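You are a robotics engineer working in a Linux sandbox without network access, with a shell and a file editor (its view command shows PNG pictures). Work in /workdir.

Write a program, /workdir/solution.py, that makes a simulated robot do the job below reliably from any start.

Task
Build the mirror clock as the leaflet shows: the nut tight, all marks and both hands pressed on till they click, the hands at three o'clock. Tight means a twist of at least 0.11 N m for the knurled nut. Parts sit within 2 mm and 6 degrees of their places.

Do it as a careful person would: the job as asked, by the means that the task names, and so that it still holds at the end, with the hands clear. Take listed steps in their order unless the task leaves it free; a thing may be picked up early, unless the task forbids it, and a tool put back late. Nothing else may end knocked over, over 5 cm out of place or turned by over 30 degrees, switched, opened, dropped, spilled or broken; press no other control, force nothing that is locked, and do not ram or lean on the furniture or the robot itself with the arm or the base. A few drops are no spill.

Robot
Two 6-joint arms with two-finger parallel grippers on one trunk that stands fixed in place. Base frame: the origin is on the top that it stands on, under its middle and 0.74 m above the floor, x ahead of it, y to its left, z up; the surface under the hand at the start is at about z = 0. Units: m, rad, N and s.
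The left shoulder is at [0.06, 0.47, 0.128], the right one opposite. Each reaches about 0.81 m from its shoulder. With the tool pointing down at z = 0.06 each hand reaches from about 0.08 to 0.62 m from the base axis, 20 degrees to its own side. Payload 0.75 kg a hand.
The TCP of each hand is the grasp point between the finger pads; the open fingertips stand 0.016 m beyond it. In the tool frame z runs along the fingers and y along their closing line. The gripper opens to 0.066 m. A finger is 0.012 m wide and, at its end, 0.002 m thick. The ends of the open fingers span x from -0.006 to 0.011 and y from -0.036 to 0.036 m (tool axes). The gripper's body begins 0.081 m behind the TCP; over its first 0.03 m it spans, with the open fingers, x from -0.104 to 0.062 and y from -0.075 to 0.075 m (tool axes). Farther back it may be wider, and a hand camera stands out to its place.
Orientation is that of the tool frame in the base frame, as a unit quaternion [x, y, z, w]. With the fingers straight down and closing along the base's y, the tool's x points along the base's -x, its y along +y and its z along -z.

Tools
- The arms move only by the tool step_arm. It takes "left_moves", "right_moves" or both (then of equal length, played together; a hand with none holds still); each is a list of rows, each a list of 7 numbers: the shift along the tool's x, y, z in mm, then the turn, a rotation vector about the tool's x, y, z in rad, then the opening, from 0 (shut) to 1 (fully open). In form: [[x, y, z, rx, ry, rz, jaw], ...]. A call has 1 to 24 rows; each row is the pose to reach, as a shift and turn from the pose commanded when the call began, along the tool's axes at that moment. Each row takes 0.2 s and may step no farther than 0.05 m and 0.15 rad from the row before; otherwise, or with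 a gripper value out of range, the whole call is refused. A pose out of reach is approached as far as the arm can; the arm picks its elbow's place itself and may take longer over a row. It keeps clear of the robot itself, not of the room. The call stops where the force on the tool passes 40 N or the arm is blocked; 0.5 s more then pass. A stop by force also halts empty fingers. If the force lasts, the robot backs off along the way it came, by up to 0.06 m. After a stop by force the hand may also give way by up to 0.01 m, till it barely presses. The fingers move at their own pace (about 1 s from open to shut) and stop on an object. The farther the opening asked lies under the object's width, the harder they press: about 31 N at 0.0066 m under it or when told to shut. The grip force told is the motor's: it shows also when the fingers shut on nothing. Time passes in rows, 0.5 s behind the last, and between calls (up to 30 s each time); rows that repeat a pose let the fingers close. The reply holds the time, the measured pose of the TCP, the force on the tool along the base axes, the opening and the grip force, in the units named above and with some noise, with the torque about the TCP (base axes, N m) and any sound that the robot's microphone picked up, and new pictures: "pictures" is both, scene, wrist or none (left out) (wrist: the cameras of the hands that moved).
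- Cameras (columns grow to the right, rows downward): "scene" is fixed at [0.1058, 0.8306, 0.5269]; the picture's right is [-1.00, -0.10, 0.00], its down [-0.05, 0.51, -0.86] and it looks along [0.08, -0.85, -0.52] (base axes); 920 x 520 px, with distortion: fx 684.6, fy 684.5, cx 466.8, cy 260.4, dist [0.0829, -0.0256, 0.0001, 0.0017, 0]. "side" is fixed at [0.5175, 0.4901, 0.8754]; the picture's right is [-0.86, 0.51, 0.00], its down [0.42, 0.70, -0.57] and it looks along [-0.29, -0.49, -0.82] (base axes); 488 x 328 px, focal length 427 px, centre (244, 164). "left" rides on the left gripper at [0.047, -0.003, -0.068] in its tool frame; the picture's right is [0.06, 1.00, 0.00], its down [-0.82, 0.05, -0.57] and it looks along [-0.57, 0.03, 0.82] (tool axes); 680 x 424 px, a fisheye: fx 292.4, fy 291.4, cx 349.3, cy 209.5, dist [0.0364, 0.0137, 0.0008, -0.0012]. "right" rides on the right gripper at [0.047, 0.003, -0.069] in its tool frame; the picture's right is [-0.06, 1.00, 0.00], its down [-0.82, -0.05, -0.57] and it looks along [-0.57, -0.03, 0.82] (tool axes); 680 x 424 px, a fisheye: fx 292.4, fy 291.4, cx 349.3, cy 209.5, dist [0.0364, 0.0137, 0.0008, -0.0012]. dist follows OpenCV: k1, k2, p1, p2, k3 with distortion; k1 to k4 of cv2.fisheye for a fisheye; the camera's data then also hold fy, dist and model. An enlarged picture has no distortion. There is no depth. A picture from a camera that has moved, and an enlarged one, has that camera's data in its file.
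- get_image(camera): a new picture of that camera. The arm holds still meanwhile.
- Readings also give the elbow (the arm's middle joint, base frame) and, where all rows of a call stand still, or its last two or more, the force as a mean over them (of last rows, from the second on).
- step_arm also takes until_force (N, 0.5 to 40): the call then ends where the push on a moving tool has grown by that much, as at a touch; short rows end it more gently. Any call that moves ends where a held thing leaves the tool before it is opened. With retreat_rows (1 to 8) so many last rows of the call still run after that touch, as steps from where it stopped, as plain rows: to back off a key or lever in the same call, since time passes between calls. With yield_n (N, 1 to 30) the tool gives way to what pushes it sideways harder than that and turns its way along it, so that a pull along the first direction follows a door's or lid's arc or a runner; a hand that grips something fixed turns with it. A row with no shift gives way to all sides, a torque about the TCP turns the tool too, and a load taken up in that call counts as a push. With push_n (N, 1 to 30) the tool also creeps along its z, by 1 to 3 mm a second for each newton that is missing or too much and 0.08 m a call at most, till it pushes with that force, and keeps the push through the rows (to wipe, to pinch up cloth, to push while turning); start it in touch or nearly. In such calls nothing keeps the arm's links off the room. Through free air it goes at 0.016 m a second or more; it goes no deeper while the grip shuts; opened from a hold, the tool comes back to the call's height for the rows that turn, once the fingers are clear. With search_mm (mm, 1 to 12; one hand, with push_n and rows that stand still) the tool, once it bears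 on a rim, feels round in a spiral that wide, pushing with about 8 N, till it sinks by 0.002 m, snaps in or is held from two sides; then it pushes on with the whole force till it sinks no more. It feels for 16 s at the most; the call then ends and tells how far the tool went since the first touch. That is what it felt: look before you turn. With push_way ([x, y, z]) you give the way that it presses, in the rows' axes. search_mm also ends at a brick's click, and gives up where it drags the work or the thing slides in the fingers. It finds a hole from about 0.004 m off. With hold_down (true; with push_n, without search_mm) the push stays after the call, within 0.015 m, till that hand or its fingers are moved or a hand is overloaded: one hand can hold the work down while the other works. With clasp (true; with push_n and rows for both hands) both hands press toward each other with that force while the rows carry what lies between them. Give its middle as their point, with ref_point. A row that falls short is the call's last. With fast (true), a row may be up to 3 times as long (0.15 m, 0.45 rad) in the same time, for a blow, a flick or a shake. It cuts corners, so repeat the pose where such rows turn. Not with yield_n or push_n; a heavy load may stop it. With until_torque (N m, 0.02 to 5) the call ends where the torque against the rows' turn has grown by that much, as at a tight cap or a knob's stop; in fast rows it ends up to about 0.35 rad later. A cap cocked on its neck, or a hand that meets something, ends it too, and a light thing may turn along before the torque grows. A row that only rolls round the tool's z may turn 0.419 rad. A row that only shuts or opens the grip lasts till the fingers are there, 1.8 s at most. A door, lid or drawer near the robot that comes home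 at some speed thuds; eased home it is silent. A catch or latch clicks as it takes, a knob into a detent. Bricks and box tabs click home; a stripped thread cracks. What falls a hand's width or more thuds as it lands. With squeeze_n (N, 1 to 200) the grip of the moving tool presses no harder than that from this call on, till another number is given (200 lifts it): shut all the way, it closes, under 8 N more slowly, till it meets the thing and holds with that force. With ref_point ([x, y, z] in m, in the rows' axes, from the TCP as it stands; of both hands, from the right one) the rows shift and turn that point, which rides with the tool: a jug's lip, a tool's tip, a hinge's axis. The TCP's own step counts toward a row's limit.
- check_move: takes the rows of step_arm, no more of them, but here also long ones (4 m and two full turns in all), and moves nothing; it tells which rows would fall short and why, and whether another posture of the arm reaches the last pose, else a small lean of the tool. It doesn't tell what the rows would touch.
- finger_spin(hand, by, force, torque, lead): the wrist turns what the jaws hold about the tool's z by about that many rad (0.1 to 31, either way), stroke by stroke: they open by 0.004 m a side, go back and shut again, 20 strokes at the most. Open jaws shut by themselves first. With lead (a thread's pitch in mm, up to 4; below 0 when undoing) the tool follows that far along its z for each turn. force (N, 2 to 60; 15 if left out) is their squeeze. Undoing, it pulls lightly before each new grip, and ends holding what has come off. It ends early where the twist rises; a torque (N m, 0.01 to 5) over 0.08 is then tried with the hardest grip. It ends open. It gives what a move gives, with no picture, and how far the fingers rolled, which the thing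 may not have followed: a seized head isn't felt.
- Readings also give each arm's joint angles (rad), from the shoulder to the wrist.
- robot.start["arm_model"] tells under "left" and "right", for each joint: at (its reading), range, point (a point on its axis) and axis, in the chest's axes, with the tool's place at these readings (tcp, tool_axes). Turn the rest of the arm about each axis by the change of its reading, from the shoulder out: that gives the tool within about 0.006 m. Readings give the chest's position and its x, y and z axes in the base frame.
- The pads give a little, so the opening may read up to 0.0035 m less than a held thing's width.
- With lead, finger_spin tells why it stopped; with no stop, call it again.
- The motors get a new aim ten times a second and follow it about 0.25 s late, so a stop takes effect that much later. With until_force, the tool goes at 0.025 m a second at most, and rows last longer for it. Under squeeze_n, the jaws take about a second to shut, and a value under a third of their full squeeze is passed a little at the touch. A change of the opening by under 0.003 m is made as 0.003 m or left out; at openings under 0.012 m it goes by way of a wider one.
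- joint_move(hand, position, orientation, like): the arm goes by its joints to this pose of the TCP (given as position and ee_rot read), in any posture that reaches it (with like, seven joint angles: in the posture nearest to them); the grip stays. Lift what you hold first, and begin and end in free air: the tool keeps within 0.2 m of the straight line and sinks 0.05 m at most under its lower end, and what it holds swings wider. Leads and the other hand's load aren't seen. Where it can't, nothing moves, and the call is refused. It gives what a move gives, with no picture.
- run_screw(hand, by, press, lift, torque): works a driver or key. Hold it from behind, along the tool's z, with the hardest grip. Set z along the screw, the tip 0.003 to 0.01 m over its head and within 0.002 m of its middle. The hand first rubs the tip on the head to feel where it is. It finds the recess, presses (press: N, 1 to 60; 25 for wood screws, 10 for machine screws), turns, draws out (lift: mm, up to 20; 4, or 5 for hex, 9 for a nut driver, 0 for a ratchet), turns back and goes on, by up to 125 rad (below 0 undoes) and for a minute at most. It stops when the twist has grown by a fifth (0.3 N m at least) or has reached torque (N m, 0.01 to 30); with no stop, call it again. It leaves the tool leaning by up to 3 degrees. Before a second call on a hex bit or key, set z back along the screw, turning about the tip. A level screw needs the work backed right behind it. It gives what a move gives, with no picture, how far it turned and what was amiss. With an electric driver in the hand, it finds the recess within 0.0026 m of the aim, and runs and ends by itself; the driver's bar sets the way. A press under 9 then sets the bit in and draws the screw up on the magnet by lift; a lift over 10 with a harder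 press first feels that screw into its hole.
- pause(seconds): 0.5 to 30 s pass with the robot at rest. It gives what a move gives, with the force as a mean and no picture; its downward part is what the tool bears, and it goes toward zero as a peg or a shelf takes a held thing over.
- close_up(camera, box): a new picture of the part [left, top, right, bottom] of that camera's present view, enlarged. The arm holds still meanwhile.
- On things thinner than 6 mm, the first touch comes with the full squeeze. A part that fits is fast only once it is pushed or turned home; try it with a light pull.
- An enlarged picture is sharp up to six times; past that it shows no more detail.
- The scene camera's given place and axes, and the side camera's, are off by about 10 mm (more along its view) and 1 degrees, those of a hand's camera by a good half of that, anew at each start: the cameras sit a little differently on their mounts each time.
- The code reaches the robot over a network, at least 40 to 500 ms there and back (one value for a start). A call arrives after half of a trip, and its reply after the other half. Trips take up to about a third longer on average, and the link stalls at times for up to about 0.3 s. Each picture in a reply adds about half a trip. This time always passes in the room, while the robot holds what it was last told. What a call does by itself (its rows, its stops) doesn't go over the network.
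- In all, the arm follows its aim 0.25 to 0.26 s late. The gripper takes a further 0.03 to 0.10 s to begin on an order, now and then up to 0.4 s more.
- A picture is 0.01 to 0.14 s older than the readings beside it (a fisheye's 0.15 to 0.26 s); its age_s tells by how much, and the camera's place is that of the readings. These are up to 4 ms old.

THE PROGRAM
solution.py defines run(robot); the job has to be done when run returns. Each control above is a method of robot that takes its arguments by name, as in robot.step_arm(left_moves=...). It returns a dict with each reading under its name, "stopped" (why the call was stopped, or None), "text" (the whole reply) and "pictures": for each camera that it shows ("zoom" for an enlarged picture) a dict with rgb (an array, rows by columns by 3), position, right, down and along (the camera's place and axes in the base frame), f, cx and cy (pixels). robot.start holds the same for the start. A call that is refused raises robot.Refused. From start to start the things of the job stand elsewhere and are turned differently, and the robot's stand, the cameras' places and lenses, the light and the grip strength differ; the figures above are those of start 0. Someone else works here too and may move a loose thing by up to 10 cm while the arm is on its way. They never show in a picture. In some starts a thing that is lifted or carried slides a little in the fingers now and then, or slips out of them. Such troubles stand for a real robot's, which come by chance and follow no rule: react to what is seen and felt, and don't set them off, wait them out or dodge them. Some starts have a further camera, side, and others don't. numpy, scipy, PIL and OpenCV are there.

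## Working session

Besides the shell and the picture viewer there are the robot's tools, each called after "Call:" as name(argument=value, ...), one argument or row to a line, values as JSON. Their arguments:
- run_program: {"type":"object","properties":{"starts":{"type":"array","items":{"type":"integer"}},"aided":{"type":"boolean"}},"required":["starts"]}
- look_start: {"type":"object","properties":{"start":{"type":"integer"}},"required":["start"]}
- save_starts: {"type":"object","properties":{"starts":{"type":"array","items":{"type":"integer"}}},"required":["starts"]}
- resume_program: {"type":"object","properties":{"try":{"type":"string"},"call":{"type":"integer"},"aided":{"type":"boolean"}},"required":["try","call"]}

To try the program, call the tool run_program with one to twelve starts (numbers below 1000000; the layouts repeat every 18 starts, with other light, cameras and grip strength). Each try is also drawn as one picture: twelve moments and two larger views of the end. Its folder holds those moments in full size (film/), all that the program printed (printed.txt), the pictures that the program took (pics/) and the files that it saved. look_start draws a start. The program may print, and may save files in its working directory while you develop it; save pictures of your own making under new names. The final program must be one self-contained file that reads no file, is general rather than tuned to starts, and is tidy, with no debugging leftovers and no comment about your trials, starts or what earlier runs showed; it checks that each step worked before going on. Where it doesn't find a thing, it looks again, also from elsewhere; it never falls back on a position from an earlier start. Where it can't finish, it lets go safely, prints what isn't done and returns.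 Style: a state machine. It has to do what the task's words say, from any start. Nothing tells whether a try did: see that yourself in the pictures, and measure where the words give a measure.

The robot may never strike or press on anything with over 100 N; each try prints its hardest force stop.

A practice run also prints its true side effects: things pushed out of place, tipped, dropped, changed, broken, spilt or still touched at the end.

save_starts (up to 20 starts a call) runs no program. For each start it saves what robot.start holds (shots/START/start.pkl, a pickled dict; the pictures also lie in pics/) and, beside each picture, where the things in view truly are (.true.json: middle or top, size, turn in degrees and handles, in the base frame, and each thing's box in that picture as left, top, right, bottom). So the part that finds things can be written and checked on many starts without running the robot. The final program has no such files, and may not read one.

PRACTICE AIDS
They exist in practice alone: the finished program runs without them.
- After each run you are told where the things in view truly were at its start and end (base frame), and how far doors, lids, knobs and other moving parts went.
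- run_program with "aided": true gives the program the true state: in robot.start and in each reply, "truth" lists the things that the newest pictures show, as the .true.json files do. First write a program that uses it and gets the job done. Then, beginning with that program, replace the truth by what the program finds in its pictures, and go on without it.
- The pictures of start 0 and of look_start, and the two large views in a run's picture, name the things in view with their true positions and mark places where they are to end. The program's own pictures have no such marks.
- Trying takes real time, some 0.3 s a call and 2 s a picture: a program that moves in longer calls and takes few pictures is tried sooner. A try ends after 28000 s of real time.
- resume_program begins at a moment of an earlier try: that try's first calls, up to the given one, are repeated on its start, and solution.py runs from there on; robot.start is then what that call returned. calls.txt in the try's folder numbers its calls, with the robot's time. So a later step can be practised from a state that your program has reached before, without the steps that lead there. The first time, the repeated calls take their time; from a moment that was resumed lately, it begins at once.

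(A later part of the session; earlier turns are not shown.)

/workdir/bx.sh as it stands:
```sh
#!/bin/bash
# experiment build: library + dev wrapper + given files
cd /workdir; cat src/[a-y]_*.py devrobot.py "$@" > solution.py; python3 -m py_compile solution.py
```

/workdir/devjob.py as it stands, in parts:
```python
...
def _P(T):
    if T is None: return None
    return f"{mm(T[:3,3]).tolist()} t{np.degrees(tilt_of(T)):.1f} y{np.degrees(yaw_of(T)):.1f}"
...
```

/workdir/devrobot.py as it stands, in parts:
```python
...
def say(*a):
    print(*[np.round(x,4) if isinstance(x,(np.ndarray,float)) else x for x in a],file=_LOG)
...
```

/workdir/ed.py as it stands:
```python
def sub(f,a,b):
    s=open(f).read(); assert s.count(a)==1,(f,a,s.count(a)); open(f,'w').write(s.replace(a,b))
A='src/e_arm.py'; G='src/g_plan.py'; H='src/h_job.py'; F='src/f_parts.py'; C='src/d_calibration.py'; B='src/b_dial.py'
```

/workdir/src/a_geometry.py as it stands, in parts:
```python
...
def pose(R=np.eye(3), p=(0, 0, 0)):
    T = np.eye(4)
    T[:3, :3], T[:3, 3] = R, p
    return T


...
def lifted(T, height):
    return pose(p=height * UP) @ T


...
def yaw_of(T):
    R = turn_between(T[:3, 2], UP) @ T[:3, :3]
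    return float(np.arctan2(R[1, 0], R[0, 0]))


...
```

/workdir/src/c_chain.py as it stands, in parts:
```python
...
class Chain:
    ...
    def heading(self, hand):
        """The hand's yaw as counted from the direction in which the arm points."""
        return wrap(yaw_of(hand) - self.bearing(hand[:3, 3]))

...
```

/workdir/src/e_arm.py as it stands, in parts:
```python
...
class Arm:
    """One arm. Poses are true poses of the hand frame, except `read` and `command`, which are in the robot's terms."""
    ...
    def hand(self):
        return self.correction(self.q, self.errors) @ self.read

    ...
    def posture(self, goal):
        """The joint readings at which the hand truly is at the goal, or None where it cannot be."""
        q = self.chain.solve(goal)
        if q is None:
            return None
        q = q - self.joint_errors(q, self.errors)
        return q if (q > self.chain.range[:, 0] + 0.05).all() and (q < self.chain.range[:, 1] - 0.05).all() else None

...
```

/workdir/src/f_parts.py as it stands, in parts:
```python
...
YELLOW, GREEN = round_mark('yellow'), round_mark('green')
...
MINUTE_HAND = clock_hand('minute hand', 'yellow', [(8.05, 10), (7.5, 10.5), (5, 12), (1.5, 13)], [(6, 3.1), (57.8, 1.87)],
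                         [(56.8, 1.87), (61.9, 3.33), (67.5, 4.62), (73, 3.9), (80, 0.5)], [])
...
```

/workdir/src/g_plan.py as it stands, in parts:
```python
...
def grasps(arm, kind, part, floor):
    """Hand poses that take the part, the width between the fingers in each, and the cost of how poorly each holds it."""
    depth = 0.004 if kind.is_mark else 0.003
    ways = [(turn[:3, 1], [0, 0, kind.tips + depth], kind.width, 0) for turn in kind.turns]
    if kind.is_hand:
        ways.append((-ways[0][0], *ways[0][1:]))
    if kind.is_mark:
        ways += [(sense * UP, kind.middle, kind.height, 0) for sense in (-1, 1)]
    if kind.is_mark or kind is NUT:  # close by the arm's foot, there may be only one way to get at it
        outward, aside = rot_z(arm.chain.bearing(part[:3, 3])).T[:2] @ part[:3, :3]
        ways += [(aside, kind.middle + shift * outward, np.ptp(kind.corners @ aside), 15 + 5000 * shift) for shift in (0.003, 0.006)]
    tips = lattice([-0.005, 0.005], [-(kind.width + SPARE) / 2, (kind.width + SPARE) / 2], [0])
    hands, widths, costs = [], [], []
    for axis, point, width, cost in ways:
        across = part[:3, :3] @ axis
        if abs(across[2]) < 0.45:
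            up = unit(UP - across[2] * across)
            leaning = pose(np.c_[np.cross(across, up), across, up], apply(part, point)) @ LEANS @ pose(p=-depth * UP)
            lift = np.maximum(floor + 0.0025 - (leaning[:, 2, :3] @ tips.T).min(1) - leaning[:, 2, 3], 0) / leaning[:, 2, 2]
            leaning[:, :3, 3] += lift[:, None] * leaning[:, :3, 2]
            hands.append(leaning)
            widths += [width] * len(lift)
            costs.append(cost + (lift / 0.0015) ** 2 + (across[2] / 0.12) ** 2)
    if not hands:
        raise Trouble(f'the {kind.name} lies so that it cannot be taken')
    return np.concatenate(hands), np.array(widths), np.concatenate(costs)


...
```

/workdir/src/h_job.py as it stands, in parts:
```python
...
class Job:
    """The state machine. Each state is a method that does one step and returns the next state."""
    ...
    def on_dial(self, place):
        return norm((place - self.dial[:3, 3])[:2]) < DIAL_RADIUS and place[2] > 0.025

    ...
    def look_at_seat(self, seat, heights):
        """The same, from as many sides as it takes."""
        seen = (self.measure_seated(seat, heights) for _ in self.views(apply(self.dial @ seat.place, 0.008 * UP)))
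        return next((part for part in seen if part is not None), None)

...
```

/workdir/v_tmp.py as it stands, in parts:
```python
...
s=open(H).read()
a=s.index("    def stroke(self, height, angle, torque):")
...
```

```bash
cd /workdir && for r in 019_start42 019_start46; do f=runs/$r/log.txt; n=$(grep -n "== insert . minute" $f | head -1 | cut -d: -f1); echo $r; sed -n "$((n-4)),$((n+42))p" $f | cut -c1-160; done
```

```text
019_start42
  [775 close_up pic128]
measure minute hand s0.80 [302.4, -45.2, 82.8] t2.6 y-1.3 guess-off [1.2, -0.1, 1.8, 5.6, -46.5, 2.3]
held [-2.9, 0.2, -1.4] t3.1 y-178.2
seating [297.8, -44.6, 68.4] t3.2 y176.6
== insert r minute hand t999 call775 w3080
  [776 step_ r t1002 w3084 n2]  [292.5 -48.8  91.7] F [-6.1, -10.2, -1.2] w 0.0156 31.6  
   settled off [-0.8, -0.2, -0.2, 3.5, -1.1, 1.8]
  [777 step_ r t1003 w3089 n2]  [293.1 -48.   90.2] F [3.6, 9.2, 7.0] w 0.0156 31.8  
  [778 step_ r t1004 w3098 n3]  [292.7 -48.9  89.8] F [-2.8, -5.8, 5.3] w 0.0156 32.1  
   bear 3 off [-0.6, -0.5, 8.3, -2.5, -0.7, -4.5]
  [779 step_ r t1006 w3106 n3]  [292.7 -48.9  89.8] F [0.6, 1.5, 7.2] w 0.0156 31.9  
   bear 1 off [-0.6, -0.5, 8.3, -2.5, -0.7, -4.5]
  [780 step_ r t1008 w3126 n10]  [293.8 -49.4  87.5] F [-2.1, -6.2, 1.1] w 0.0156 31.7  
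  [781 step_ r t1010 w3136 n3]  [294.  -49.4  87.1] F [3.8, 4.8, 12.7] w 0.0156 32.2  
   bear 3 off [0.7, -0.9, 5.7, -0.4, 0.9, 1.2]
  [782 step_ r t1011 w3145 n3]  [293.9 -49.3  87.1] F [-2.2, -5.0, 5.2] w 0.0156 31.6  
   bear 1 off [0.6, -0.8, 5.7, -2.4, 1.0, 1.2]
  [783 step_ r t1014 w3166 n10]  [294.1 -49.3  86.6] F [3.7, 6.9, 10.5] w 0.0156 32.4  
  [784 step_ r t1015 w3175 n3]  [294.2 -49.3  86.6] F [1.5, 1.5, 10.9] w 0.0156 32.1  
   bear 3 off [0.9, -0.7, 5.2, 1.6, 0.7, 3.1]
  [785 step_ r t1016 w3184 n3]  [294.2 -49.2  86.6] F [-2.9, -7.2, 4.3] w 0.0156 31.3  
   bear 1 off [0.9, -0.6, 5.2, 1.6, 0.8, 3.1]
  [786 step_ r t1019 w3205 n10]  [294.3 -49.3  86.4] F [-2.0, -5.6, 5.8] w 0.0156 31.9  
  [787 step_ r t1020 w3215 n3]  [294.3 -49.3  86.3] F [3.0, 5.9, 13.1] w 0.0156 31.8  
   bear 3 off [1.0, -0.7, 4.9, 1.8, 2.8, 3.1]
  [788 step_ r t1022 w3225 n3]  [294.3 -49.3  86.4] F [-2.9, -7.9, 3.6] w 0.0156 32.2  
   bear 1 off [1.0, -0.7, 5.0, 1.8, 2.8, 3.2]
  [789 step_ r t1024 w3248 n10]  [294.4 -49.8  85.1] F [-1.1, -4.8, 2.8] w 0.0156 31.9  
  [790 step_ r t1026 w3258 n3]  [294.5 -49.7  84.8] F [0.6, 0.1, 8.4] w 0.0156 32.1  
   bear 3 off [1.2, -1.1, 3.4, 4.0, 4.5, -1.1]
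  [791 step_ r t1027 w3268 n3]  [294.5 -49.7  84.6] F [-0.5, -2.5, 4.7] w 0.0156 31.8  
   bear 1 off [1.2, -1.1, 3.2, 1.8, 2.6, -1.2]
  [792 step_ r t1030 w3289 n10]  [294.5 -50.1  84.6] F [0.3, -1.2, 7.1] w 0.0156 32.1  
  [793 step_ r t1031 w3299 n3]  [294.8 -49.9  84.4] F [1.1, 0.4, 9.1] w 0.0156 32.3  
   bear 3 off [1.5, -1.4, 3.0, -0.3, 0.7, -1.1]
  [795 get_image pic129]
dial [300.8, -45.7, 36.0] t0.2 y-1.7
  [796 close_up pic130]
measure minute hand s0.82 [300.5, -45.8, 69.1] t7.6 y0.1 guess-off [-2.0, 0.0, -1.0, 4.6, 133.5, 30.5]
held [-0.9, 0.3, -2.3] t10.5 y-176.3
  [797 step_ r t1035 w3330 n5]  [293.8 -48.9  83.7] F [2.7, 5.6, 10.1] w 0.0153 32.6  
   bear 2 off [0.3, -0.8, 0.8, -3.3, 11.3, 1.9]
  [798 step_ r t1036 w3339 n3]  [293.9 -48.9  83.6] F [0.6, -1.7, 11.5] w 0.0153 31.6  
   bear 6 off [0.5, -0.7, 0.7, 4.8, 6.7, -3.8]
  [799 step_ r t1037 w3349 n3]  [293.9 -49.   83.5] F [2.1, 2.4, 15.2] w 0.0153 32.1  
   bear 9 off [0.5, -0.8, 0.6, 4.8, 6.6, -3.8]
  [800 step_ r t1038 w3359 n3]  [293.7 -49.1  82.4] F [2.3, 3.6, 17.2] w 0.0153 31.7  
019_start46
  [678 close_up pic132]
measure minute hand s0.85 [253.3, -21.2, 85.6] t3.5 y-0.8 guess-off [-1.2, 0.1, -0.8, -6.3, 61.7, 6.7]
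held [2.1, -0.1, -5.1] t3.4 y-179.6
seating [255.3, -19.3, 72.9] t3.3 y178.7
== insert r minute hand t951 call678 w2951
  [679 step_ r t954 w2954 n2]  [250.  -10.5  98.6] F [6.4, 14.6, -0.5] w 0.0156 31.7  
  [680 step_ r t955 w2956 n2]  [249.6  -9.7 102.2] F [-3.5, -8.1, -2.8] w 0.0156 32.6  
  [681 step_ r t956 w2958 n2]  [247.9  -9.4 100.2] F [2.7, 7.3, 1.9] w 0.0156 32.2  
  [682 step_ r t957 w2961 n2]  [248.7  -9.8  99.4] F [-0.8, 0.4, -1.2] w 0.0156 31.8  
   settled off [-0.4, -0.2, -1.1, 2.5, 8.8, -0.0]
  [683 step_ r t958 w2964 n2]  [248.6  -9.2  94.8] F [2.6, 9.1, -0.2] w 0.0156 32.2  
  [684 step_ r t960 w2970 n3]  [248.5  -9.5  92.7] F [0.4, 1.9, 4.2] w 0.0156 31.8  
   bear 3 off [-0.5, 0.1, 2.7, 4.1, 4.3, -0.9]
  [686 get_image pic133]
dial [253.2, -19.4, 36.7] t0.2 y-0.9
  [687 close_up pic134]
measure minute hand s0.91 [253.2, -19.9, 71.3] t2.5 y-0.9 guess-off [0.2, -0.1, 1.2, 9.3, 38.8, 1.5]
held [1.9, 0.0, -3.8] t5.6 y-179.6
  [688 step_ r t964 w2991 n5]  [247.8  -8.9  90.7] F [3.7, 6.0, 7.3] w 0.0156 31.9  
   bear 2 off [0.1, 0.2, 1.2, -2.7, 5.2, 3.0]
  [689 step_ r t965 w2997 n3]  [247.6  -8.9  90.4] F [1.3, 2.8, 11.9] w 0.0156 31.8  
   bear 6 off [0.0, 0.2, 0.9, 1.0, 1.0, 2.9]
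  [690 step_ r t966 w3003 n3]  [247.6  -8.9  90.2] F [3.4, 6.5, 15.3] w 0.0156 31.8  
   bear 9 off [-0.0, 0.2, 0.7, 3.3, 4.8, -1.1]
  [691 step_ r t967 w3011 n3]  [247.7  -9.   89.9] F [-0.3, -2.2, 13.8] w 0.0156 32.2  
   bear 12 off [0.0, 0.2, 0.4, 5.5, 6.8, -0.9]
  [692 step_ r t969 w3019 n3]  [248.1  -9.2  90.9] F [1.0, 2.8, 1.1] w 0.0156 32.3  
   bear 0 off [0.4, -0.2, 1.0, -0.1, -2.0, 0.0]
  [693 step_ r t970 w3023 n1]  [248.3  -9.2  91. ] F [1.6, 2.4, 0.5] w 0.0285 0.0  
  [694 step_ r t971 w3026 n3]  [248.1 -10.3 100.8] F [0.0, 0.6, -5.7] w 0.0285 0.0  
== check r minute hand t971 call694 w3026
  [695 step_ r t976 w3034 n19]  [245.6 -17.2 139. ] F [5.3, 15.0, 1.7] w 0.0659 0.0  
  [697 get_image pic135]
dial [254.2, -19.7, 36.2] t0.0 y-1.0
  [698 close_up pic136]
measure minute hand s0.81 [253.7, -19.7, 69.4] t2.5 y14.4 guess-off [-0.4, 0.1, 1.7, -8.3, 43.8, 268.5]
seated [-0.4, 0.1, 1.7] t2.5 y15.4
== pick r minute hand t976 call698 w3042
  grasp r c7.0 [254.0, -19.6, 72.9] t0.1 y14.4 head-0.91 w0.0165 held [-0.3, 0.0, -3.5] t2.5 y-0.0
  [699 step_ r t981 w3048 n9]  [245.7 -15.2 140.1] F [-2.2, -7.2, -2.1] w 0.0659 0.1  
  [701 get_image pic137]
  [702 close_up pic138]
measure minute hand s0.94 [253.6, -19.7, 69.2] t4.4 y15.0 guess-off [-0.2, -0.0, -0.2, -24.6, 28.3, 9.8]
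  grasp r c7.1 [253.7, -19.6, 72.7] t5.9 y15.0 head-0.90 w0.0165 held [0.2, 0.0, -3.5] t1.6 y-0.0
  [703 step_ r t984 w3058 n4]  [259.1  -9.3 107.6] F [1.6, 3.5, 3.1] w 0.03 0.1  
  [704 step_ r t985 w3060 n2]  [257.5  -9.1 100.9] F [2.5, 5.6, 2.8] w 0.03 0.0  
  [705 step_ r t986 w3063 n2]  [256.6  -8.5  95.4] F [3.1, 8.8, 1.4] w 0.03 0.1  
```

```bash
cd /workdir && python3 - <<'E'
from ed import *
sub(G,"        ways.append((-ways[0][0], *ways[0][1:]))\n","        ways.append((-ways[0][0], *ways[0][1:3], 8))  # with its blade toward the camera, it is seen and held less well\n")
E
cat > o_x.py <<'E'
ONLY=None
LIMIT=620
_cal=Job.calibrate
def calibrate(s):
    r=_cal(s)
    s.far=s.dial[1,3]<-0.095
    s.todo=[x for x in s.todo if (x.kind in (YELLOW,GREEN) if s.far else x.kind.is_hand)]
    if s.far:
        s.todo=[x for x in s.todo if (s.dial@x.place)[1,3]<s.dial[1,3]]
    return r
Job.calibrate=calibrate
_gl=Job.glance
def glance(s):
    r=_gl(s)
    if s.far: s.things=[t for t in s.things if t.place[1]<-0.4 or s.on_dial(t.place)]
    return r
Job.glance=glance
_ct=Arm.can_take
def can_take(a,goals,opening):
    n=a.robot.n; r=_ct(a,goals,opening)
    if not r: say('   cannot',_P(goals[-1]),f'head{a.chain.heading(goals[-1]):.2f}',a.robot.last['text'][:260].replace('\n',' / ') if a.robot.n>n else [None if a.posture(T) is None else 'ok' for T in (lifted(goals[0],0.03),*goals)])
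    return r
Arm.can_take=can_take
_push=Job.push
def push(s,forces):
    if s.seat.kind is MINUTE_HAND:
        if len(forces)==3: forces=(3,)
        elif len(s.trials)<10:
            forces=(4,7)
            if len(s.trials)%2: s.goal=pose(s.arm.hand[:3,:3],s.goal[:3,3])
    _push(s,forces)
Job.push=push
Job.trials=[]
_check=Job.check
def check(s):
    if s.seat.kind is MINUTE_HAND and len(s.trials)<10:
        part=s.look_at_seat(s.seat,np.linspace(0,s.seat.entry,4))
        if part is None: return None
        s.trials.append(np.degrees(yaw_of(part))); say('XX',np.array(s.trials)); s.tries.clear()
        return None if s.arm.clicked or len(s.trials)==10 else s.press
    return _check(s)
Job.check=check
E
./bx.sh devjob.py o_x.py
```

```text
(no output)
```

Call:
run_program(
  starts=[65,47,83,101,64,12,42,55,46,49],
)

```text
start 65: the program ran to its end; ended at 621 s after 632 calls; force stops 0; side effects: mc board is still touched; picture: runs/025_start65/film.png
truly, at the start (base frame, m): centre rosette middle [0.427, 0.195, 0.013], turned -176.0 degrees; yellow round mark middle [0.272, -0.342, 0.016], turned -73.0 degrees; green round mark middle [0.232, -0.467, 0.011], turned 177.0 degrees; red diamond mark middle [0.348, -0.274, 0.016], turned -6.0 degrees; green round mark middle [0.213, -0.27, 0.016], turned 97.0 degrees; yellow round mark middle [0.177, -0.466, 0.011], turned -173.0 degrees; red diamond mark middle [0.215, -0.34, 0.016], turned 12.0 degrees; yellow round mark middle [0.272, 0.062, 0.016], turned 29.0 degrees; green round mark middle [0.27, 0.12, 0.016], turned 46.0 degrees; red diamond mark middle [0.27, 0.18, 0.016], turned 63.0 degrees; green round mark middle [0.218, 0.205, 0.016], turned 152.0 degrees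; yellow round mark middle [0.115, 0.109, 0.008], turned 101.0 degrees; red diamond mark middle [0.164, 0.095, 0.012], turned -160.0 degrees; knurled nut middle [0.333, -0.454, 0.011], turned -72.0 degrees; hour hand middle [0.325, 0.081, 0.013], turned 117.0 degrees; minute hand middle [0.396, -0.335, 0.015], turned -170.0 degrees
truly, at the end (base frame, m): centre rosette middle [0.427, 0.195, 0.013], turned -176.0 degrees; yellow round mark middle [0.272, -0.342, 0.016], turned -73.0 degrees; green round mark middle [0.232, -0.467, 0.011], turned 177.0 degrees; red diamond mark middle [0.348, -0.274, 0.016], turned -6.0 degrees; green round mark middle [0.213, -0.27, 0.016], turned 97.0 degrees; yellow round mark middle [0.177, -0.466, 0.011], turned -173.0 degrees; red diamond mark middle [0.215, -0.34, 0.016], turned 12.0 degrees; yellow round mark middle [0.272, 0.062, 0.016], turned 29.0 degrees; green round mark middle [0.27, 0.12, 0.016], turned 46.0 degrees; red diamond mark middle [0.27, 0.18, 0.016], turned 63.0 degrees; green round mark middle [0.218, 0.205, 0.016], turned 152.0 degrees; yellow round mark middle [0.115, 0.109, 0.008], turned 101.0 degrees; red diamond mark middle [0.164, 0.095, 0.012], turned -160.0 degrees; knurled nut middle [0.333, -0.454, 0.011], turned -72.0 degrees; hour hand middle [0.325, 0.081, 0.013], turned 117.0 degrees; minute hand middle [0.396, -0.335, 0.015], turned -170.0 degrees

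start 47: the program ran to its end; ended at 620 s after 774 calls; force stops 0; side effects: none; picture: runs/025_start47/film.png
truly, at the start (base frame, m): centre rosette middle [0.427, 0.195, 0.013], turned -176.0 degrees; yellow round mark middle [0.272, -0.342, 0.016], turned -73.0 degrees; green round mark middle [0.232, -0.467, 0.011], turned 177.0 degrees; red diamond mark middle [0.348, -0.274, 0.016], turned -6.0 degrees; green round mark middle [0.213, -0.27, 0.016], turned 97.0 degrees; yellow round mark middle [0.177, -0.466, 0.011], turned -173.0 degrees; red diamond mark middle [0.215, -0.34, 0.016], turned 12.0 degrees; yellow round mark middle [0.272, 0.062, 0.016], turned 29.0 degrees; green round mark middle [0.27, 0.12, 0.016], turned 46.0 degrees; red diamond mark middle [0.27, 0.18, 0.016], turned 63.0 degrees; green round mark middle [0.218, 0.205, 0.016], turned 152.0 degrees; yellow round mark middle [0.115, 0.109, 0.008], turned 101.0 degrees; red diamond mark middle [0.164, 0.095, 0.012], turned -160.0 degrees; knurled nut middle [0.333, -0.454, 0.011], turned -72.0 degrees; hour hand middle [0.325, 0.081, 0.013], turned 117.0 degrees; minute hand middle [0.396, -0.335, 0.015], turned -170.0 degrees
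truly, at the end (base frame, m): centre rosette middle [0.427, 0.195, 0.013], turned -176.0 degrees; yellow round mark middle [0.272, -0.342, 0.016], turned -73.0 degrees; green round mark middle [0.232, -0.467, 0.011], turned 177.0 degrees; red diamond mark middle [0.348, -0.274, 0.016], turned -6.0 degrees; green round mark middle [0.213, -0.27, 0.016], turned 97.0 degrees; yellow round mark middle [0.391, -0.16, 0.039], turned -106.0 degrees; red diamond mark middle [0.215, -0.34, 0.016], turned 12.0 degrees; yellow round mark middle [0.272, 0.062, 0.016], turned 29.0 degrees; green round mark middle [0.27, 0.12, 0.016], turned 46.0 degrees; red diamond mark middle [0.27, 0.18, 0.016], turned 63.0 degrees; green round mark middle [0.218, 0.205, 0.016], turned 152.0 degrees; yellow round mark middle [0.115, 0.109, 0.008], turned 101.0 degrees; red diamond mark middle [0.164, 0.095, 0.012], turned -160.0 degrees; knurled nut middle [0.333, -0.454, 0.011], turned -72.0 degrees; hour hand middle [0.325, 0.081, 0.013], turned 117.0 degrees; minute hand middle [0.396, -0.335, 0.014], turned -170.0 degrees

start 83: the program ran to its end; ended at 621 s after 613 calls; force stops 0; side effects: none; picture: runs/025_start83/film.png
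truly, at the start (base frame, m): centre rosette middle [0.427, 0.195, 0.013], turned -176.0 degrees; yellow round mark middle [0.272, -0.342, 0.016], turned -73.0 degrees; green round mark middle [0.232, -0.467, 0.011], turned 177.0 degrees; red diamond mark middle [0.348, -0.274, 0.016], turned -6.0 degrees; green round mark middle [0.213, -0.27, 0.016], turned 97.0 degrees; yellow round mark middle [0.177, -0.465, 0.011], turned -173.0 degrees; red diamond mark middle [0.215, -0.34, 0.016], turned 12.0 degrees; yellow round mark middle [0.272, 0.062, 0.016], turned 29.0 degrees; green round mark middle [0.27, 0.12, 0.016], turned 46.0 degrees; red diamond mark middle [0.27, 0.18, 0.016], turned 63.0 degrees; green round mark middle [0.218, 0.205, 0.016], turned 152.0 degrees; yellow round mark middle [0.115, 0.109, 0.008], turned 101.0 degrees; red diamond mark middle [0.164, 0.095, 0.012], turned -160.0 degrees; knurled nut middle [0.334, -0.453, 0.011], turned -72.0 degrees; hour hand middle [0.325, 0.081, 0.013], turned 117.0 degrees; minute hand middle [0.396, -0.335, 0.015], turned -170.0 degrees
truly, at the end (base frame, m): centre rosette middle [0.427, 0.195, 0.013], turned -176.0 degrees; yellow round mark middle [0.272, -0.342, 0.016], turned -73.0 degrees; green round mark middle [0.232, -0.467, 0.011], turned 177.0 degrees; red diamond mark middle [0.348, -0.274, 0.016], turned -6.0 degrees; green round mark middle [0.213, -0.27, 0.016], turned 97.0 degrees; yellow round mark middle [0.391, -0.159, 0.039], turned -106.0 degrees; red diamond mark middle [0.215, -0.34, 0.016], turned 12.0 degrees; yellow round mark middle [0.272, 0.062, 0.016], turned 29.0 degrees; green round mark middle [0.27, 0.12, 0.016], turned 46.0 degrees; red diamond mark middle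 [0.27, 0.18, 0.016], turned 63.0 degrees; green round mark middle [0.218, 0.205, 0.016], turned 152.0 degrees; yellow round mark middle [0.115, 0.109, 0.008], turned 101.0 degrees; red diamond mark middle [0.164, 0.095, 0.012], turned -160.0 degrees; knurled nut middle [0.334, -0.453, 0.011], turned -72.0 degrees; hour hand middle [0.325, 0.081, 0.013], turned 117.0 degrees; minute hand middle [0.396, -0.335, 0.014], turned -170.0 degrees

start 101: the program ran to its end; ended at 515 s after 408 calls; force stops 0; side effects: none; picture: runs/025_start101/film.png
truly, at the start (base frame, m): centre rosette middle [0.427, 0.195, 0.013], turned -176.0 degrees; yellow round mark middle [0.272, -0.342, 0.016], turned -73.0 degrees; green round mark middle [0.232, -0.467, 0.011], turned 177.0 degrees; red diamond mark middle [0.348, -0.274, 0.016], turned -6.0 degrees; green round mark middle [0.213, -0.27, 0.016], turned 97.0 degrees; yellow round mark middle [0.177, -0.466, 0.011], turned -173.0 degrees; red diamond mark middle [0.215, -0.34, 0.016], turned 12.0 degrees; yellow round mark middle [0.272, 0.062, 0.016], turned 29.0 degrees; green round mark middle [0.27, 0.12, 0.016], turned 46.0 degrees; red diamond mark middle [0.27, 0.18, 0.016], turned 63.0 degrees; green round mark middle [0.218, 0.205, 0.016], turned 152.0 degrees; yellow round mark middle [0.115, 0.109, 0.008], turned 101.0 degrees; red diamond mark middle [0.164, 0.095, 0.012], turned -160.0 degrees; knurled nut middle [0.333, -0.454, 0.011], turned -72.0 degrees; hour hand middle [0.325, 0.081, 0.013], turned 117.0 degrees; minute hand middle [0.396, -0.335, 0.015], turned -170.0 degrees
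truly, at the end (base frame, m): centre rosette middle [0.427, 0.195, 0.013], turned -176.0 degrees; yellow round mark middle [0.272, -0.342, 0.016], turned -73.0 degrees; green round mark middle [0.232, -0.467, 0.011], turned 177.0 degrees; red diamond mark middle [0.348, -0.274, 0.016], turned -6.0 degrees; green round mark middle [0.213, -0.27, 0.016], turned 97.0 degrees; yellow round mark middle [0.391, -0.16, 0.039], turned -85.0 degrees; red diamond mark middle [0.215, -0.34, 0.016], turned 12.0 degrees; yellow round mark middle [0.272, 0.062, 0.016], turned 29.0 degrees; green round mark middle [0.27, 0.12, 0.016], turned 46.0 degrees; red diamond mark middle [0.27, 0.18, 0.016], turned 63.0 degrees; green round mark middle [0.218, 0.205, 0.016], turned 152.0 degrees; yellow round mark middle [0.115, 0.109, 0.008], turned 101.0 degrees; red diamond mark middle [0.164, 0.095, 0.012], turned -160.0 degrees; knurled nut middle [0.333, -0.454, 0.011], turned -72.0 degrees; hour hand middle [0.325, 0.081, 0.013], turned 117.0 degrees; minute hand middle [0.396, -0.335, 0.015], turned -170.0 degrees
Not done: yellow mark at 5, green mark at 2, green mark at 4
t515 calls 408 pics 96

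start 64: the program ran to its end; ended at 263 s after 173 calls; force stops 0; side effects: none; picture: runs/025_start64/film.png
truly, at the start (base frame, m): centre rosette middle [0.311, 0.328, 0.013], turned 13.0 degrees; yellow round mark middle [0.222, -0.242, 0.016], turned -73.0 degrees; green round mark middle [0.218, -0.342, 0.016], turned 86.0 degrees; red diamond mark middle [0.28, -0.212, 0.016], turned -90.0 degrees; green round mark middle [0.156, -0.185, 0.016], turned 61.0 degrees; yellow round mark middle [0.126, -0.317, 0.016], turned -103.0 degrees; red diamond mark middle [0.165, -0.24, 0.016], turned 12.0 degrees; yellow round mark middle [0.222, 0.162, 0.016], turned 29.0 degrees; green round mark middle [0.22, 0.22, 0.016], turned 46.0 degrees; red diamond mark middle [0.189, 0.289, 0.016], turned 65.0 degrees; green round mark middle [0.136, 0.291, 0.016], turned -76.0 degrees; yellow round mark middle [0.021, 0.196, 0.008], turned 86.0 degrees; red diamond mark middle [0.064, 0.115, 0.008], turned -113.0 degrees; knurled nut middle [0.285, -0.28, 0.013], turned -90.0 degrees; hour hand middle [0.261, 0.162, 0.013], turned 87.0 degrees; minute hand middle [0.382, -0.241, 0.015], turned -168.0 degrees
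truly, at the end (base frame, m): centre rosette middle [0.311, 0.328, 0.013], turned 13.0 degrees; yellow round mark middle [0.222, -0.242, 0.016], turned -73.0 degrees; green round mark middle [0.218, -0.342, 0.016], turned 86.0 degrees; red diamond mark middle [0.28, -0.212, 0.016], turned -90.0 degrees; green round mark middle [0.156, -0.185, 0.016], turned 61.0 degrees; yellow round mark middle [0.126, -0.317, 0.016], turned -103.0 degrees; red diamond mark middle [0.165, -0.24, 0.016], turned 12.0 degrees; yellow round mark middle [0.149, 0.185, 0.016], turned 31.0 degrees; green round mark middle [0.22, 0.22, 0.016], turned 46.0 degrees; red diamond mark middle [0.189, 0.289, 0.016], turned 65.0 degrees; green round mark middle [0.136, 0.291, 0.016], turned -76.0 degrees; yellow round mark middle [0.021, 0.196, 0.008], turned 86.0 degrees; red diamond mark middle [0.064, 0.115, 0.008], turned -113.0 degrees; knurled nut middle [0.285, -0.28, 0.013], turned -90.0 degrees; hour hand middle [0.258, -0.034, 0.062], turned -90.0 degrees; minute hand middle [0.293, -0.01, 0.073], turned -89.0 degrees
Not done: minute hand
t261 calls 173 pics 44

start 12: the program ran to its end; ended at 335 s after 239 calls; force stops 0; side effects: none; picture: runs/025_start12/film.png
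truly, at the start (base frame, m): centre rosette middle [0.289, 0.242, 0.013], turned -156.0 degrees; yellow round mark middle [0.197, -0.231, 0.016], turned -20.0 degrees; green round mark middle [0.204, -0.302, 0.016], turned 37.0 degrees; red diamond mark middle [0.22, -0.182, 0.016], turned -39.0 degrees; green round mark middle [0.135, -0.162, 0.016], turned -161.0 degrees; yellow round mark middle [0.127, -0.332, 0.016], turned -167.0 degrees; red diamond mark middle [0.078, -0.273, 0.016], turned -139.0 degrees; yellow round mark middle [0.172, 0.162, 0.016], turned 29.0 degrees; green round mark middle [0.17, 0.22, 0.016], turned 46.0 degrees; red diamond mark middle [0.17, 0.28, 0.016], turned 63.0 degrees; green round mark middle [0.15, 0.329, 0.016], turned 48.0 degrees; yellow round mark middle [0.091, 0.235, 0.016], turned -153.0 degrees; red diamond mark middle [0.104, 0.169, 0.016], turned -18.0 degrees; knurled nut middle [0.245, -0.347, 0.013], turned -174.0 degrees; hour hand middle [0.292, 0.159, 0.013], turned 175.0 degrees; minute hand middle [0.294, -0.207, 0.015], turned 41.0 degrees
truly, at the end (base frame, m): centre rosette middle [0.289, 0.242, 0.013], turned -156.0 degrees; yellow round mark middle [0.197, -0.231, 0.016], turned -20.0 degrees; green round mark middle [0.204, -0.302, 0.016], turned 37.0 degrees; red diamond mark middle [0.22, -0.182, 0.016], turned -39.0 degrees; green round mark middle [0.135, -0.162, 0.016], turned -161.0 degrees; yellow round mark middle [0.127, -0.332, 0.016], turned -167.0 degrees; red diamond mark middle [0.078, -0.273, 0.016], turned -139.0 degrees; yellow round mark middle [0.172, 0.162, 0.016], turned 29.0 degrees; green round mark middle [0.17, 0.22, 0.016], turned 46.0 degrees; red diamond mark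 middle [0.17, 0.28, 0.016], turned 63.0 degrees; green round mark middle [0.15, 0.329, 0.016], turned 48.0 degrees; yellow round mark middle [0.091, 0.235, 0.016], turned -153.0 degrees; red diamond mark middle [0.104, 0.169, 0.016], turned -18.0 degrees; knurled nut middle [0.245, -0.347, 0.013], turned -174.0 degrees; hour hand middle [0.208, -0.035, 0.062], turned -90.0 degrees; minute hand middle [0.244, -0.016, 0.072], turned -97.0 degrees
Not done: minute hand
t334 calls 239 pics 56

start 42: the program ran to its end; ended at 394 s after 263 calls; force stops 0; side effects: none; picture: runs/025_start42/film.png
truly, at the start (base frame, m): centre rosette middle [0.368, 0.317, 0.005], turned -2.0 degrees; yellow round mark middle [0.272, -0.292, 0.016], turned -73.0 degrees; green round mark middle [0.29, -0.343, 0.016], turned 90.0 degrees; red diamond mark middle [0.335, -0.262, 0.016], turned -25.0 degrees; green round mark middle [0.193, -0.239, 0.016], turned 61.0 degrees; yellow round mark middle [0.203, -0.372, 0.016], turned 21.0 degrees; red diamond mark middle [0.199, -0.314, 0.016], turned 66.0 degrees; yellow round mark middle [0.272, 0.112, 0.016], turned 29.0 degrees; green round mark middle [0.27, 0.17, 0.016], turned 46.0 degrees; red diamond mark middle [0.27, 0.23, 0.016], turned 63.0 degrees; green round mark middle [0.186, 0.342, 0.008], turned 118.0 degrees; yellow round mark middle [0.041, 0.123, 0.008], turned 36.0 degrees; red diamond mark middle [0.204, 0.149, 0.016], turned 91.0 degrees; knurled nut middle [0.335, -0.33, 0.013], turned -90.0 degrees; hour hand middle [0.378, 0.136, 0.013], turned 6.0 degrees; minute hand middle [0.41, -0.257, 0.015], turned 126.0 degrees
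truly, at the end (base frame, m): centre rosette middle [0.368, 0.317, 0.005], turned -2.0 degrees; yellow round mark middle [0.272, -0.292, 0.016], turned -73.0 degrees; green round mark middle [0.29, -0.343, 0.016], turned 90.0 degrees; red diamond mark middle [0.335, -0.262, 0.016], turned -25.0 degrees; green round mark middle [0.193, -0.239, 0.016], turned 61.0 degrees; yellow round mark middle [0.203, -0.372, 0.016], turned 21.0 degrees; red diamond mark middle [0.199, -0.314, 0.016], turned 66.0 degrees; yellow round mark middle [0.272, 0.112, 0.016], turned 29.0 degrees; green round mark middle [0.27, 0.17, 0.016], turned 46.0 degrees; red diamond mark middle [0.27, 0.23, 0.016], turned 63.0 degrees; green round mark middle [0.186, 0.342, 0.008], turned 118.0 degrees; yellow round mark middle [0.041, 0.123, 0.008], turned 36.0 degrees; red diamond mark middle [0.204, 0.149, 0.016], turned 91.0 degrees; knurled nut middle [0.335, -0.33, 0.013], turned -90.0 degrees; hour hand middle [0.308, -0.083, 0.062], turned -90.0 degrees; minute hand middle [0.341, -0.074, 0.072], turned -113.0 degrees
Not done: minute hand
t392 calls 263 pics 60

start 55: the program ran to its end; ended at 413 s after 241 calls; force stops 0; side effects: none; picture: runs/025_start55/film.png
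truly, at the start (base frame, m): centre rosette middle [0.285, 0.342, 0.011], turned 59.0 degrees; yellow round mark middle [0.165, -0.214, 0.016], turned 111.0 degrees; green round mark middle [0.193, -0.264, 0.016], turned -115.0 degrees; red diamond mark middle [0.22, -0.182, 0.016], turned -39.0 degrees; green round mark middle [0.118, -0.18, 0.016], turned -22.0 degrees; yellow round mark middle [0.121, -0.271, 0.016], turned 161.0 degrees; red diamond mark middle [0.11, -0.225, 0.016], turned -14.0 degrees; yellow round mark middle [0.172, 0.162, 0.016], turned 29.0 degrees; green round mark middle [0.17, 0.22, 0.016], turned 46.0 degrees; red diamond mark middle [0.173, 0.297, 0.016], turned -23.0 degrees; green round mark middle [0.067, 0.326, 0.012], turned -46.0 degrees; yellow round mark middle [0.093, 0.249, 0.016], turned 128.0 degrees; red diamond mark middle [0.084, 0.155, 0.016], turned -171.0 degrees; knurled nut middle [0.229, -0.348, 0.013], turned 86.0 degrees; hour hand middle [0.293, 0.155, 0.013], turned -135.0 degrees; minute hand middle [0.308, -0.191, 0.015], turned -147.0 degrees
truly, at the end (base frame, m): centre rosette middle [0.285, 0.342, 0.011], turned 59.0 degrees; yellow round mark middle [0.165, -0.214, 0.016], turned 111.0 degrees; green round mark middle [0.193, -0.264, 0.016], turned -115.0 degrees; red diamond mark middle [0.22, -0.182, 0.016], turned -39.0 degrees; green round mark middle [0.118, -0.18, 0.016], turned -22.0 degrees; yellow round mark middle [0.121, -0.271, 0.016], turned 161.0 degrees; red diamond mark middle [0.11, -0.225, 0.016], turned -14.0 degrees; yellow round mark middle [0.172, 0.162, 0.016], turned 29.0 degrees; green round mark middle [0.17, 0.22, 0.016], turned 46.0 degrees; red diamond mark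 middle [0.173, 0.297, 0.016], turned -23.0 degrees; green round mark middle [0.067, 0.326, 0.012], turned -46.0 degrees; yellow round mark middle [0.093, 0.249, 0.016], turned 128.0 degrees; red diamond mark middle [0.084, 0.155, 0.016], turned -171.0 degrees; knurled nut middle [0.229, -0.348, 0.013], turned 86.0 degrees; hour hand middle [0.208, -0.035, 0.062], turned -90.0 degrees; minute hand middle [0.242, -0.02, 0.072], turned -105.0 degrees
Not done: minute hand
t410 calls 241 pics 56

start 46: the program ran to its end; ended at 366 s after 253 calls; force stops 0; side effects: none; picture: runs/025_start46/film.png
truly, at the start (base frame, m): centre rosette middle [0.311, 0.328, 0.013], turned 13.0 degrees; yellow round mark middle [0.222, -0.242, 0.016], turned -73.0 degrees; green round mark middle [0.218, -0.342, 0.016], turned 86.0 degrees; red diamond mark middle [0.28, -0.212, 0.016], turned -90.0 degrees; green round mark middle [0.156, -0.185, 0.016], turned 61.0 degrees; yellow round mark middle [0.126, -0.317, 0.016], turned -103.0 degrees; red diamond mark middle [0.165, -0.24, 0.016], turned 12.0 degrees; yellow round mark middle [0.222, 0.162, 0.016], turned 29.0 degrees; green round mark middle [0.22, 0.22, 0.016], turned 46.0 degrees; red diamond mark middle [0.189, 0.289, 0.016], turned 65.0 degrees; green round mark middle [0.136, 0.291, 0.016], turned -76.0 degrees; yellow round mark middle [0.021, 0.196, 0.008], turned 86.0 degrees; red diamond mark middle [0.064, 0.115, 0.008], turned -113.0 degrees; knurled nut middle [0.285, -0.28, 0.013], turned -90.0 degrees; hour hand middle [0.261, 0.162, 0.013], turned 87.0 degrees; minute hand middle [0.382, -0.241, 0.015], turned -168.0 degrees
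truly, at the end (base frame, m): centre rosette middle [0.311, 0.328, 0.013], turned 13.0 degrees; yellow round mark middle [0.222, -0.242, 0.016], turned -73.0 degrees; green round mark middle [0.218, -0.342, 0.016], turned 86.0 degrees; red diamond mark middle [0.28, -0.212, 0.016], turned -90.0 degrees; green round mark middle [0.156, -0.185, 0.016], turned 61.0 degrees; yellow round mark middle [0.126, -0.317, 0.016], turned -103.0 degrees; red diamond mark middle [0.165, -0.24, 0.016], turned 12.0 degrees; yellow round mark middle [0.222, 0.162, 0.016], turned 29.0 degrees; green round mark middle [0.22, 0.22, 0.016], turned 46.0 degrees; red diamond mark middle [0.189, 0.289, 0.016], turned 65.0 degrees; green round mark middle [0.136, 0.291, 0.016], turned -76.0 degrees; yellow round mark middle [0.021, 0.196, 0.008], turned 86.0 degrees; red diamond mark middle [0.064, 0.115, 0.008], turned -113.0 degrees; knurled nut middle [0.285, -0.28, 0.013], turned -90.0 degrees; hour hand middle [0.258, -0.034, 0.062], turned -90.0 degrees; minute hand middle [0.294, -0.016, 0.072], turned -99.0 degrees
Not done: minute hand
t364 calls 253 pics 58

start 49: the program ran to its end; ended at 353 s after 202 calls; force stops 0; side effects: none; picture: runs/025_start49/film.png
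truly, at the start (base frame, m): centre rosette middle [0.421, 0.207, 0.013], turned 165.0 degrees; yellow round mark middle [0.271, -0.256, 0.016], turned -11.0 degrees; green round mark middle [0.283, -0.323, 0.016], turned -78.0 degrees; red diamond mark middle [0.341, -0.215, 0.016], turned 94.0 degrees; green round mark middle [0.218, -0.23, 0.016], turned -22.0 degrees; yellow round mark middle [0.232, -0.317, 0.016], turned -38.0 degrees; red diamond mark middle [0.167, -0.277, 0.013], turned 5.0 degrees; yellow round mark middle [0.272, 0.112, 0.016], turned 29.0 degrees; green round mark middle [0.252, 0.182, 0.016], turned -79.0 degrees; red diamond mark middle [0.275, 0.262, 0.016], turned 175.0 degrees; green round mark middle [0.211, 0.216, 0.016], turned -8.0 degrees; yellow round mark middle [0.086, 0.149, 0.008], turned -173.0 degrees; red diamond mark middle [0.158, 0.054, 0.008], turned -105.0 degrees; knurled nut middle [0.348, -0.293, 0.013], turned 54.0 degrees; hour hand middle [0.41, 0.12, 0.013], turned -42.0 degrees; minute hand middle [0.396, -0.285, 0.015], turned -170.0 degrees
truly, at the end (base frame, m): centre rosette middle [0.421, 0.207, 0.013], turned 165.0 degrees; yellow round mark middle [0.271, -0.256, 0.016], turned -11.0 degrees; green round mark middle [0.283, -0.323, 0.016], turned -78.0 degrees; red diamond mark middle [0.341, -0.215, 0.016], turned 94.0 degrees; green round mark middle [0.218, -0.23, 0.016], turned -22.0 degrees; yellow round mark middle [0.232, -0.317, 0.016], turned -38.0 degrees; red diamond mark middle [0.167, -0.277, 0.013], turned 5.0 degrees; yellow round mark middle [0.272, 0.112, 0.016], turned 29.0 degrees; green round mark middle [0.252, 0.182, 0.016], turned -79.0 degrees; red diamond mark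 middle [0.275, 0.262, 0.016], turned 175.0 degrees; green round mark middle [0.211, 0.216, 0.016], turned -8.0 degrees; yellow round mark middle [0.086, 0.149, 0.008], turned -173.0 degrees; red diamond mark middle [0.158, 0.054, 0.008], turned -105.0 degrees; knurled nut middle [0.348, -0.293, 0.013], turned 54.0 degrees; hour hand middle [0.307, -0.084, 0.062], turned -90.0 degrees; minute hand middle [0.343, -0.062, 0.073], turned -93.0 degrees
Not done: minute hand
t350 calls 202 pics 48
```

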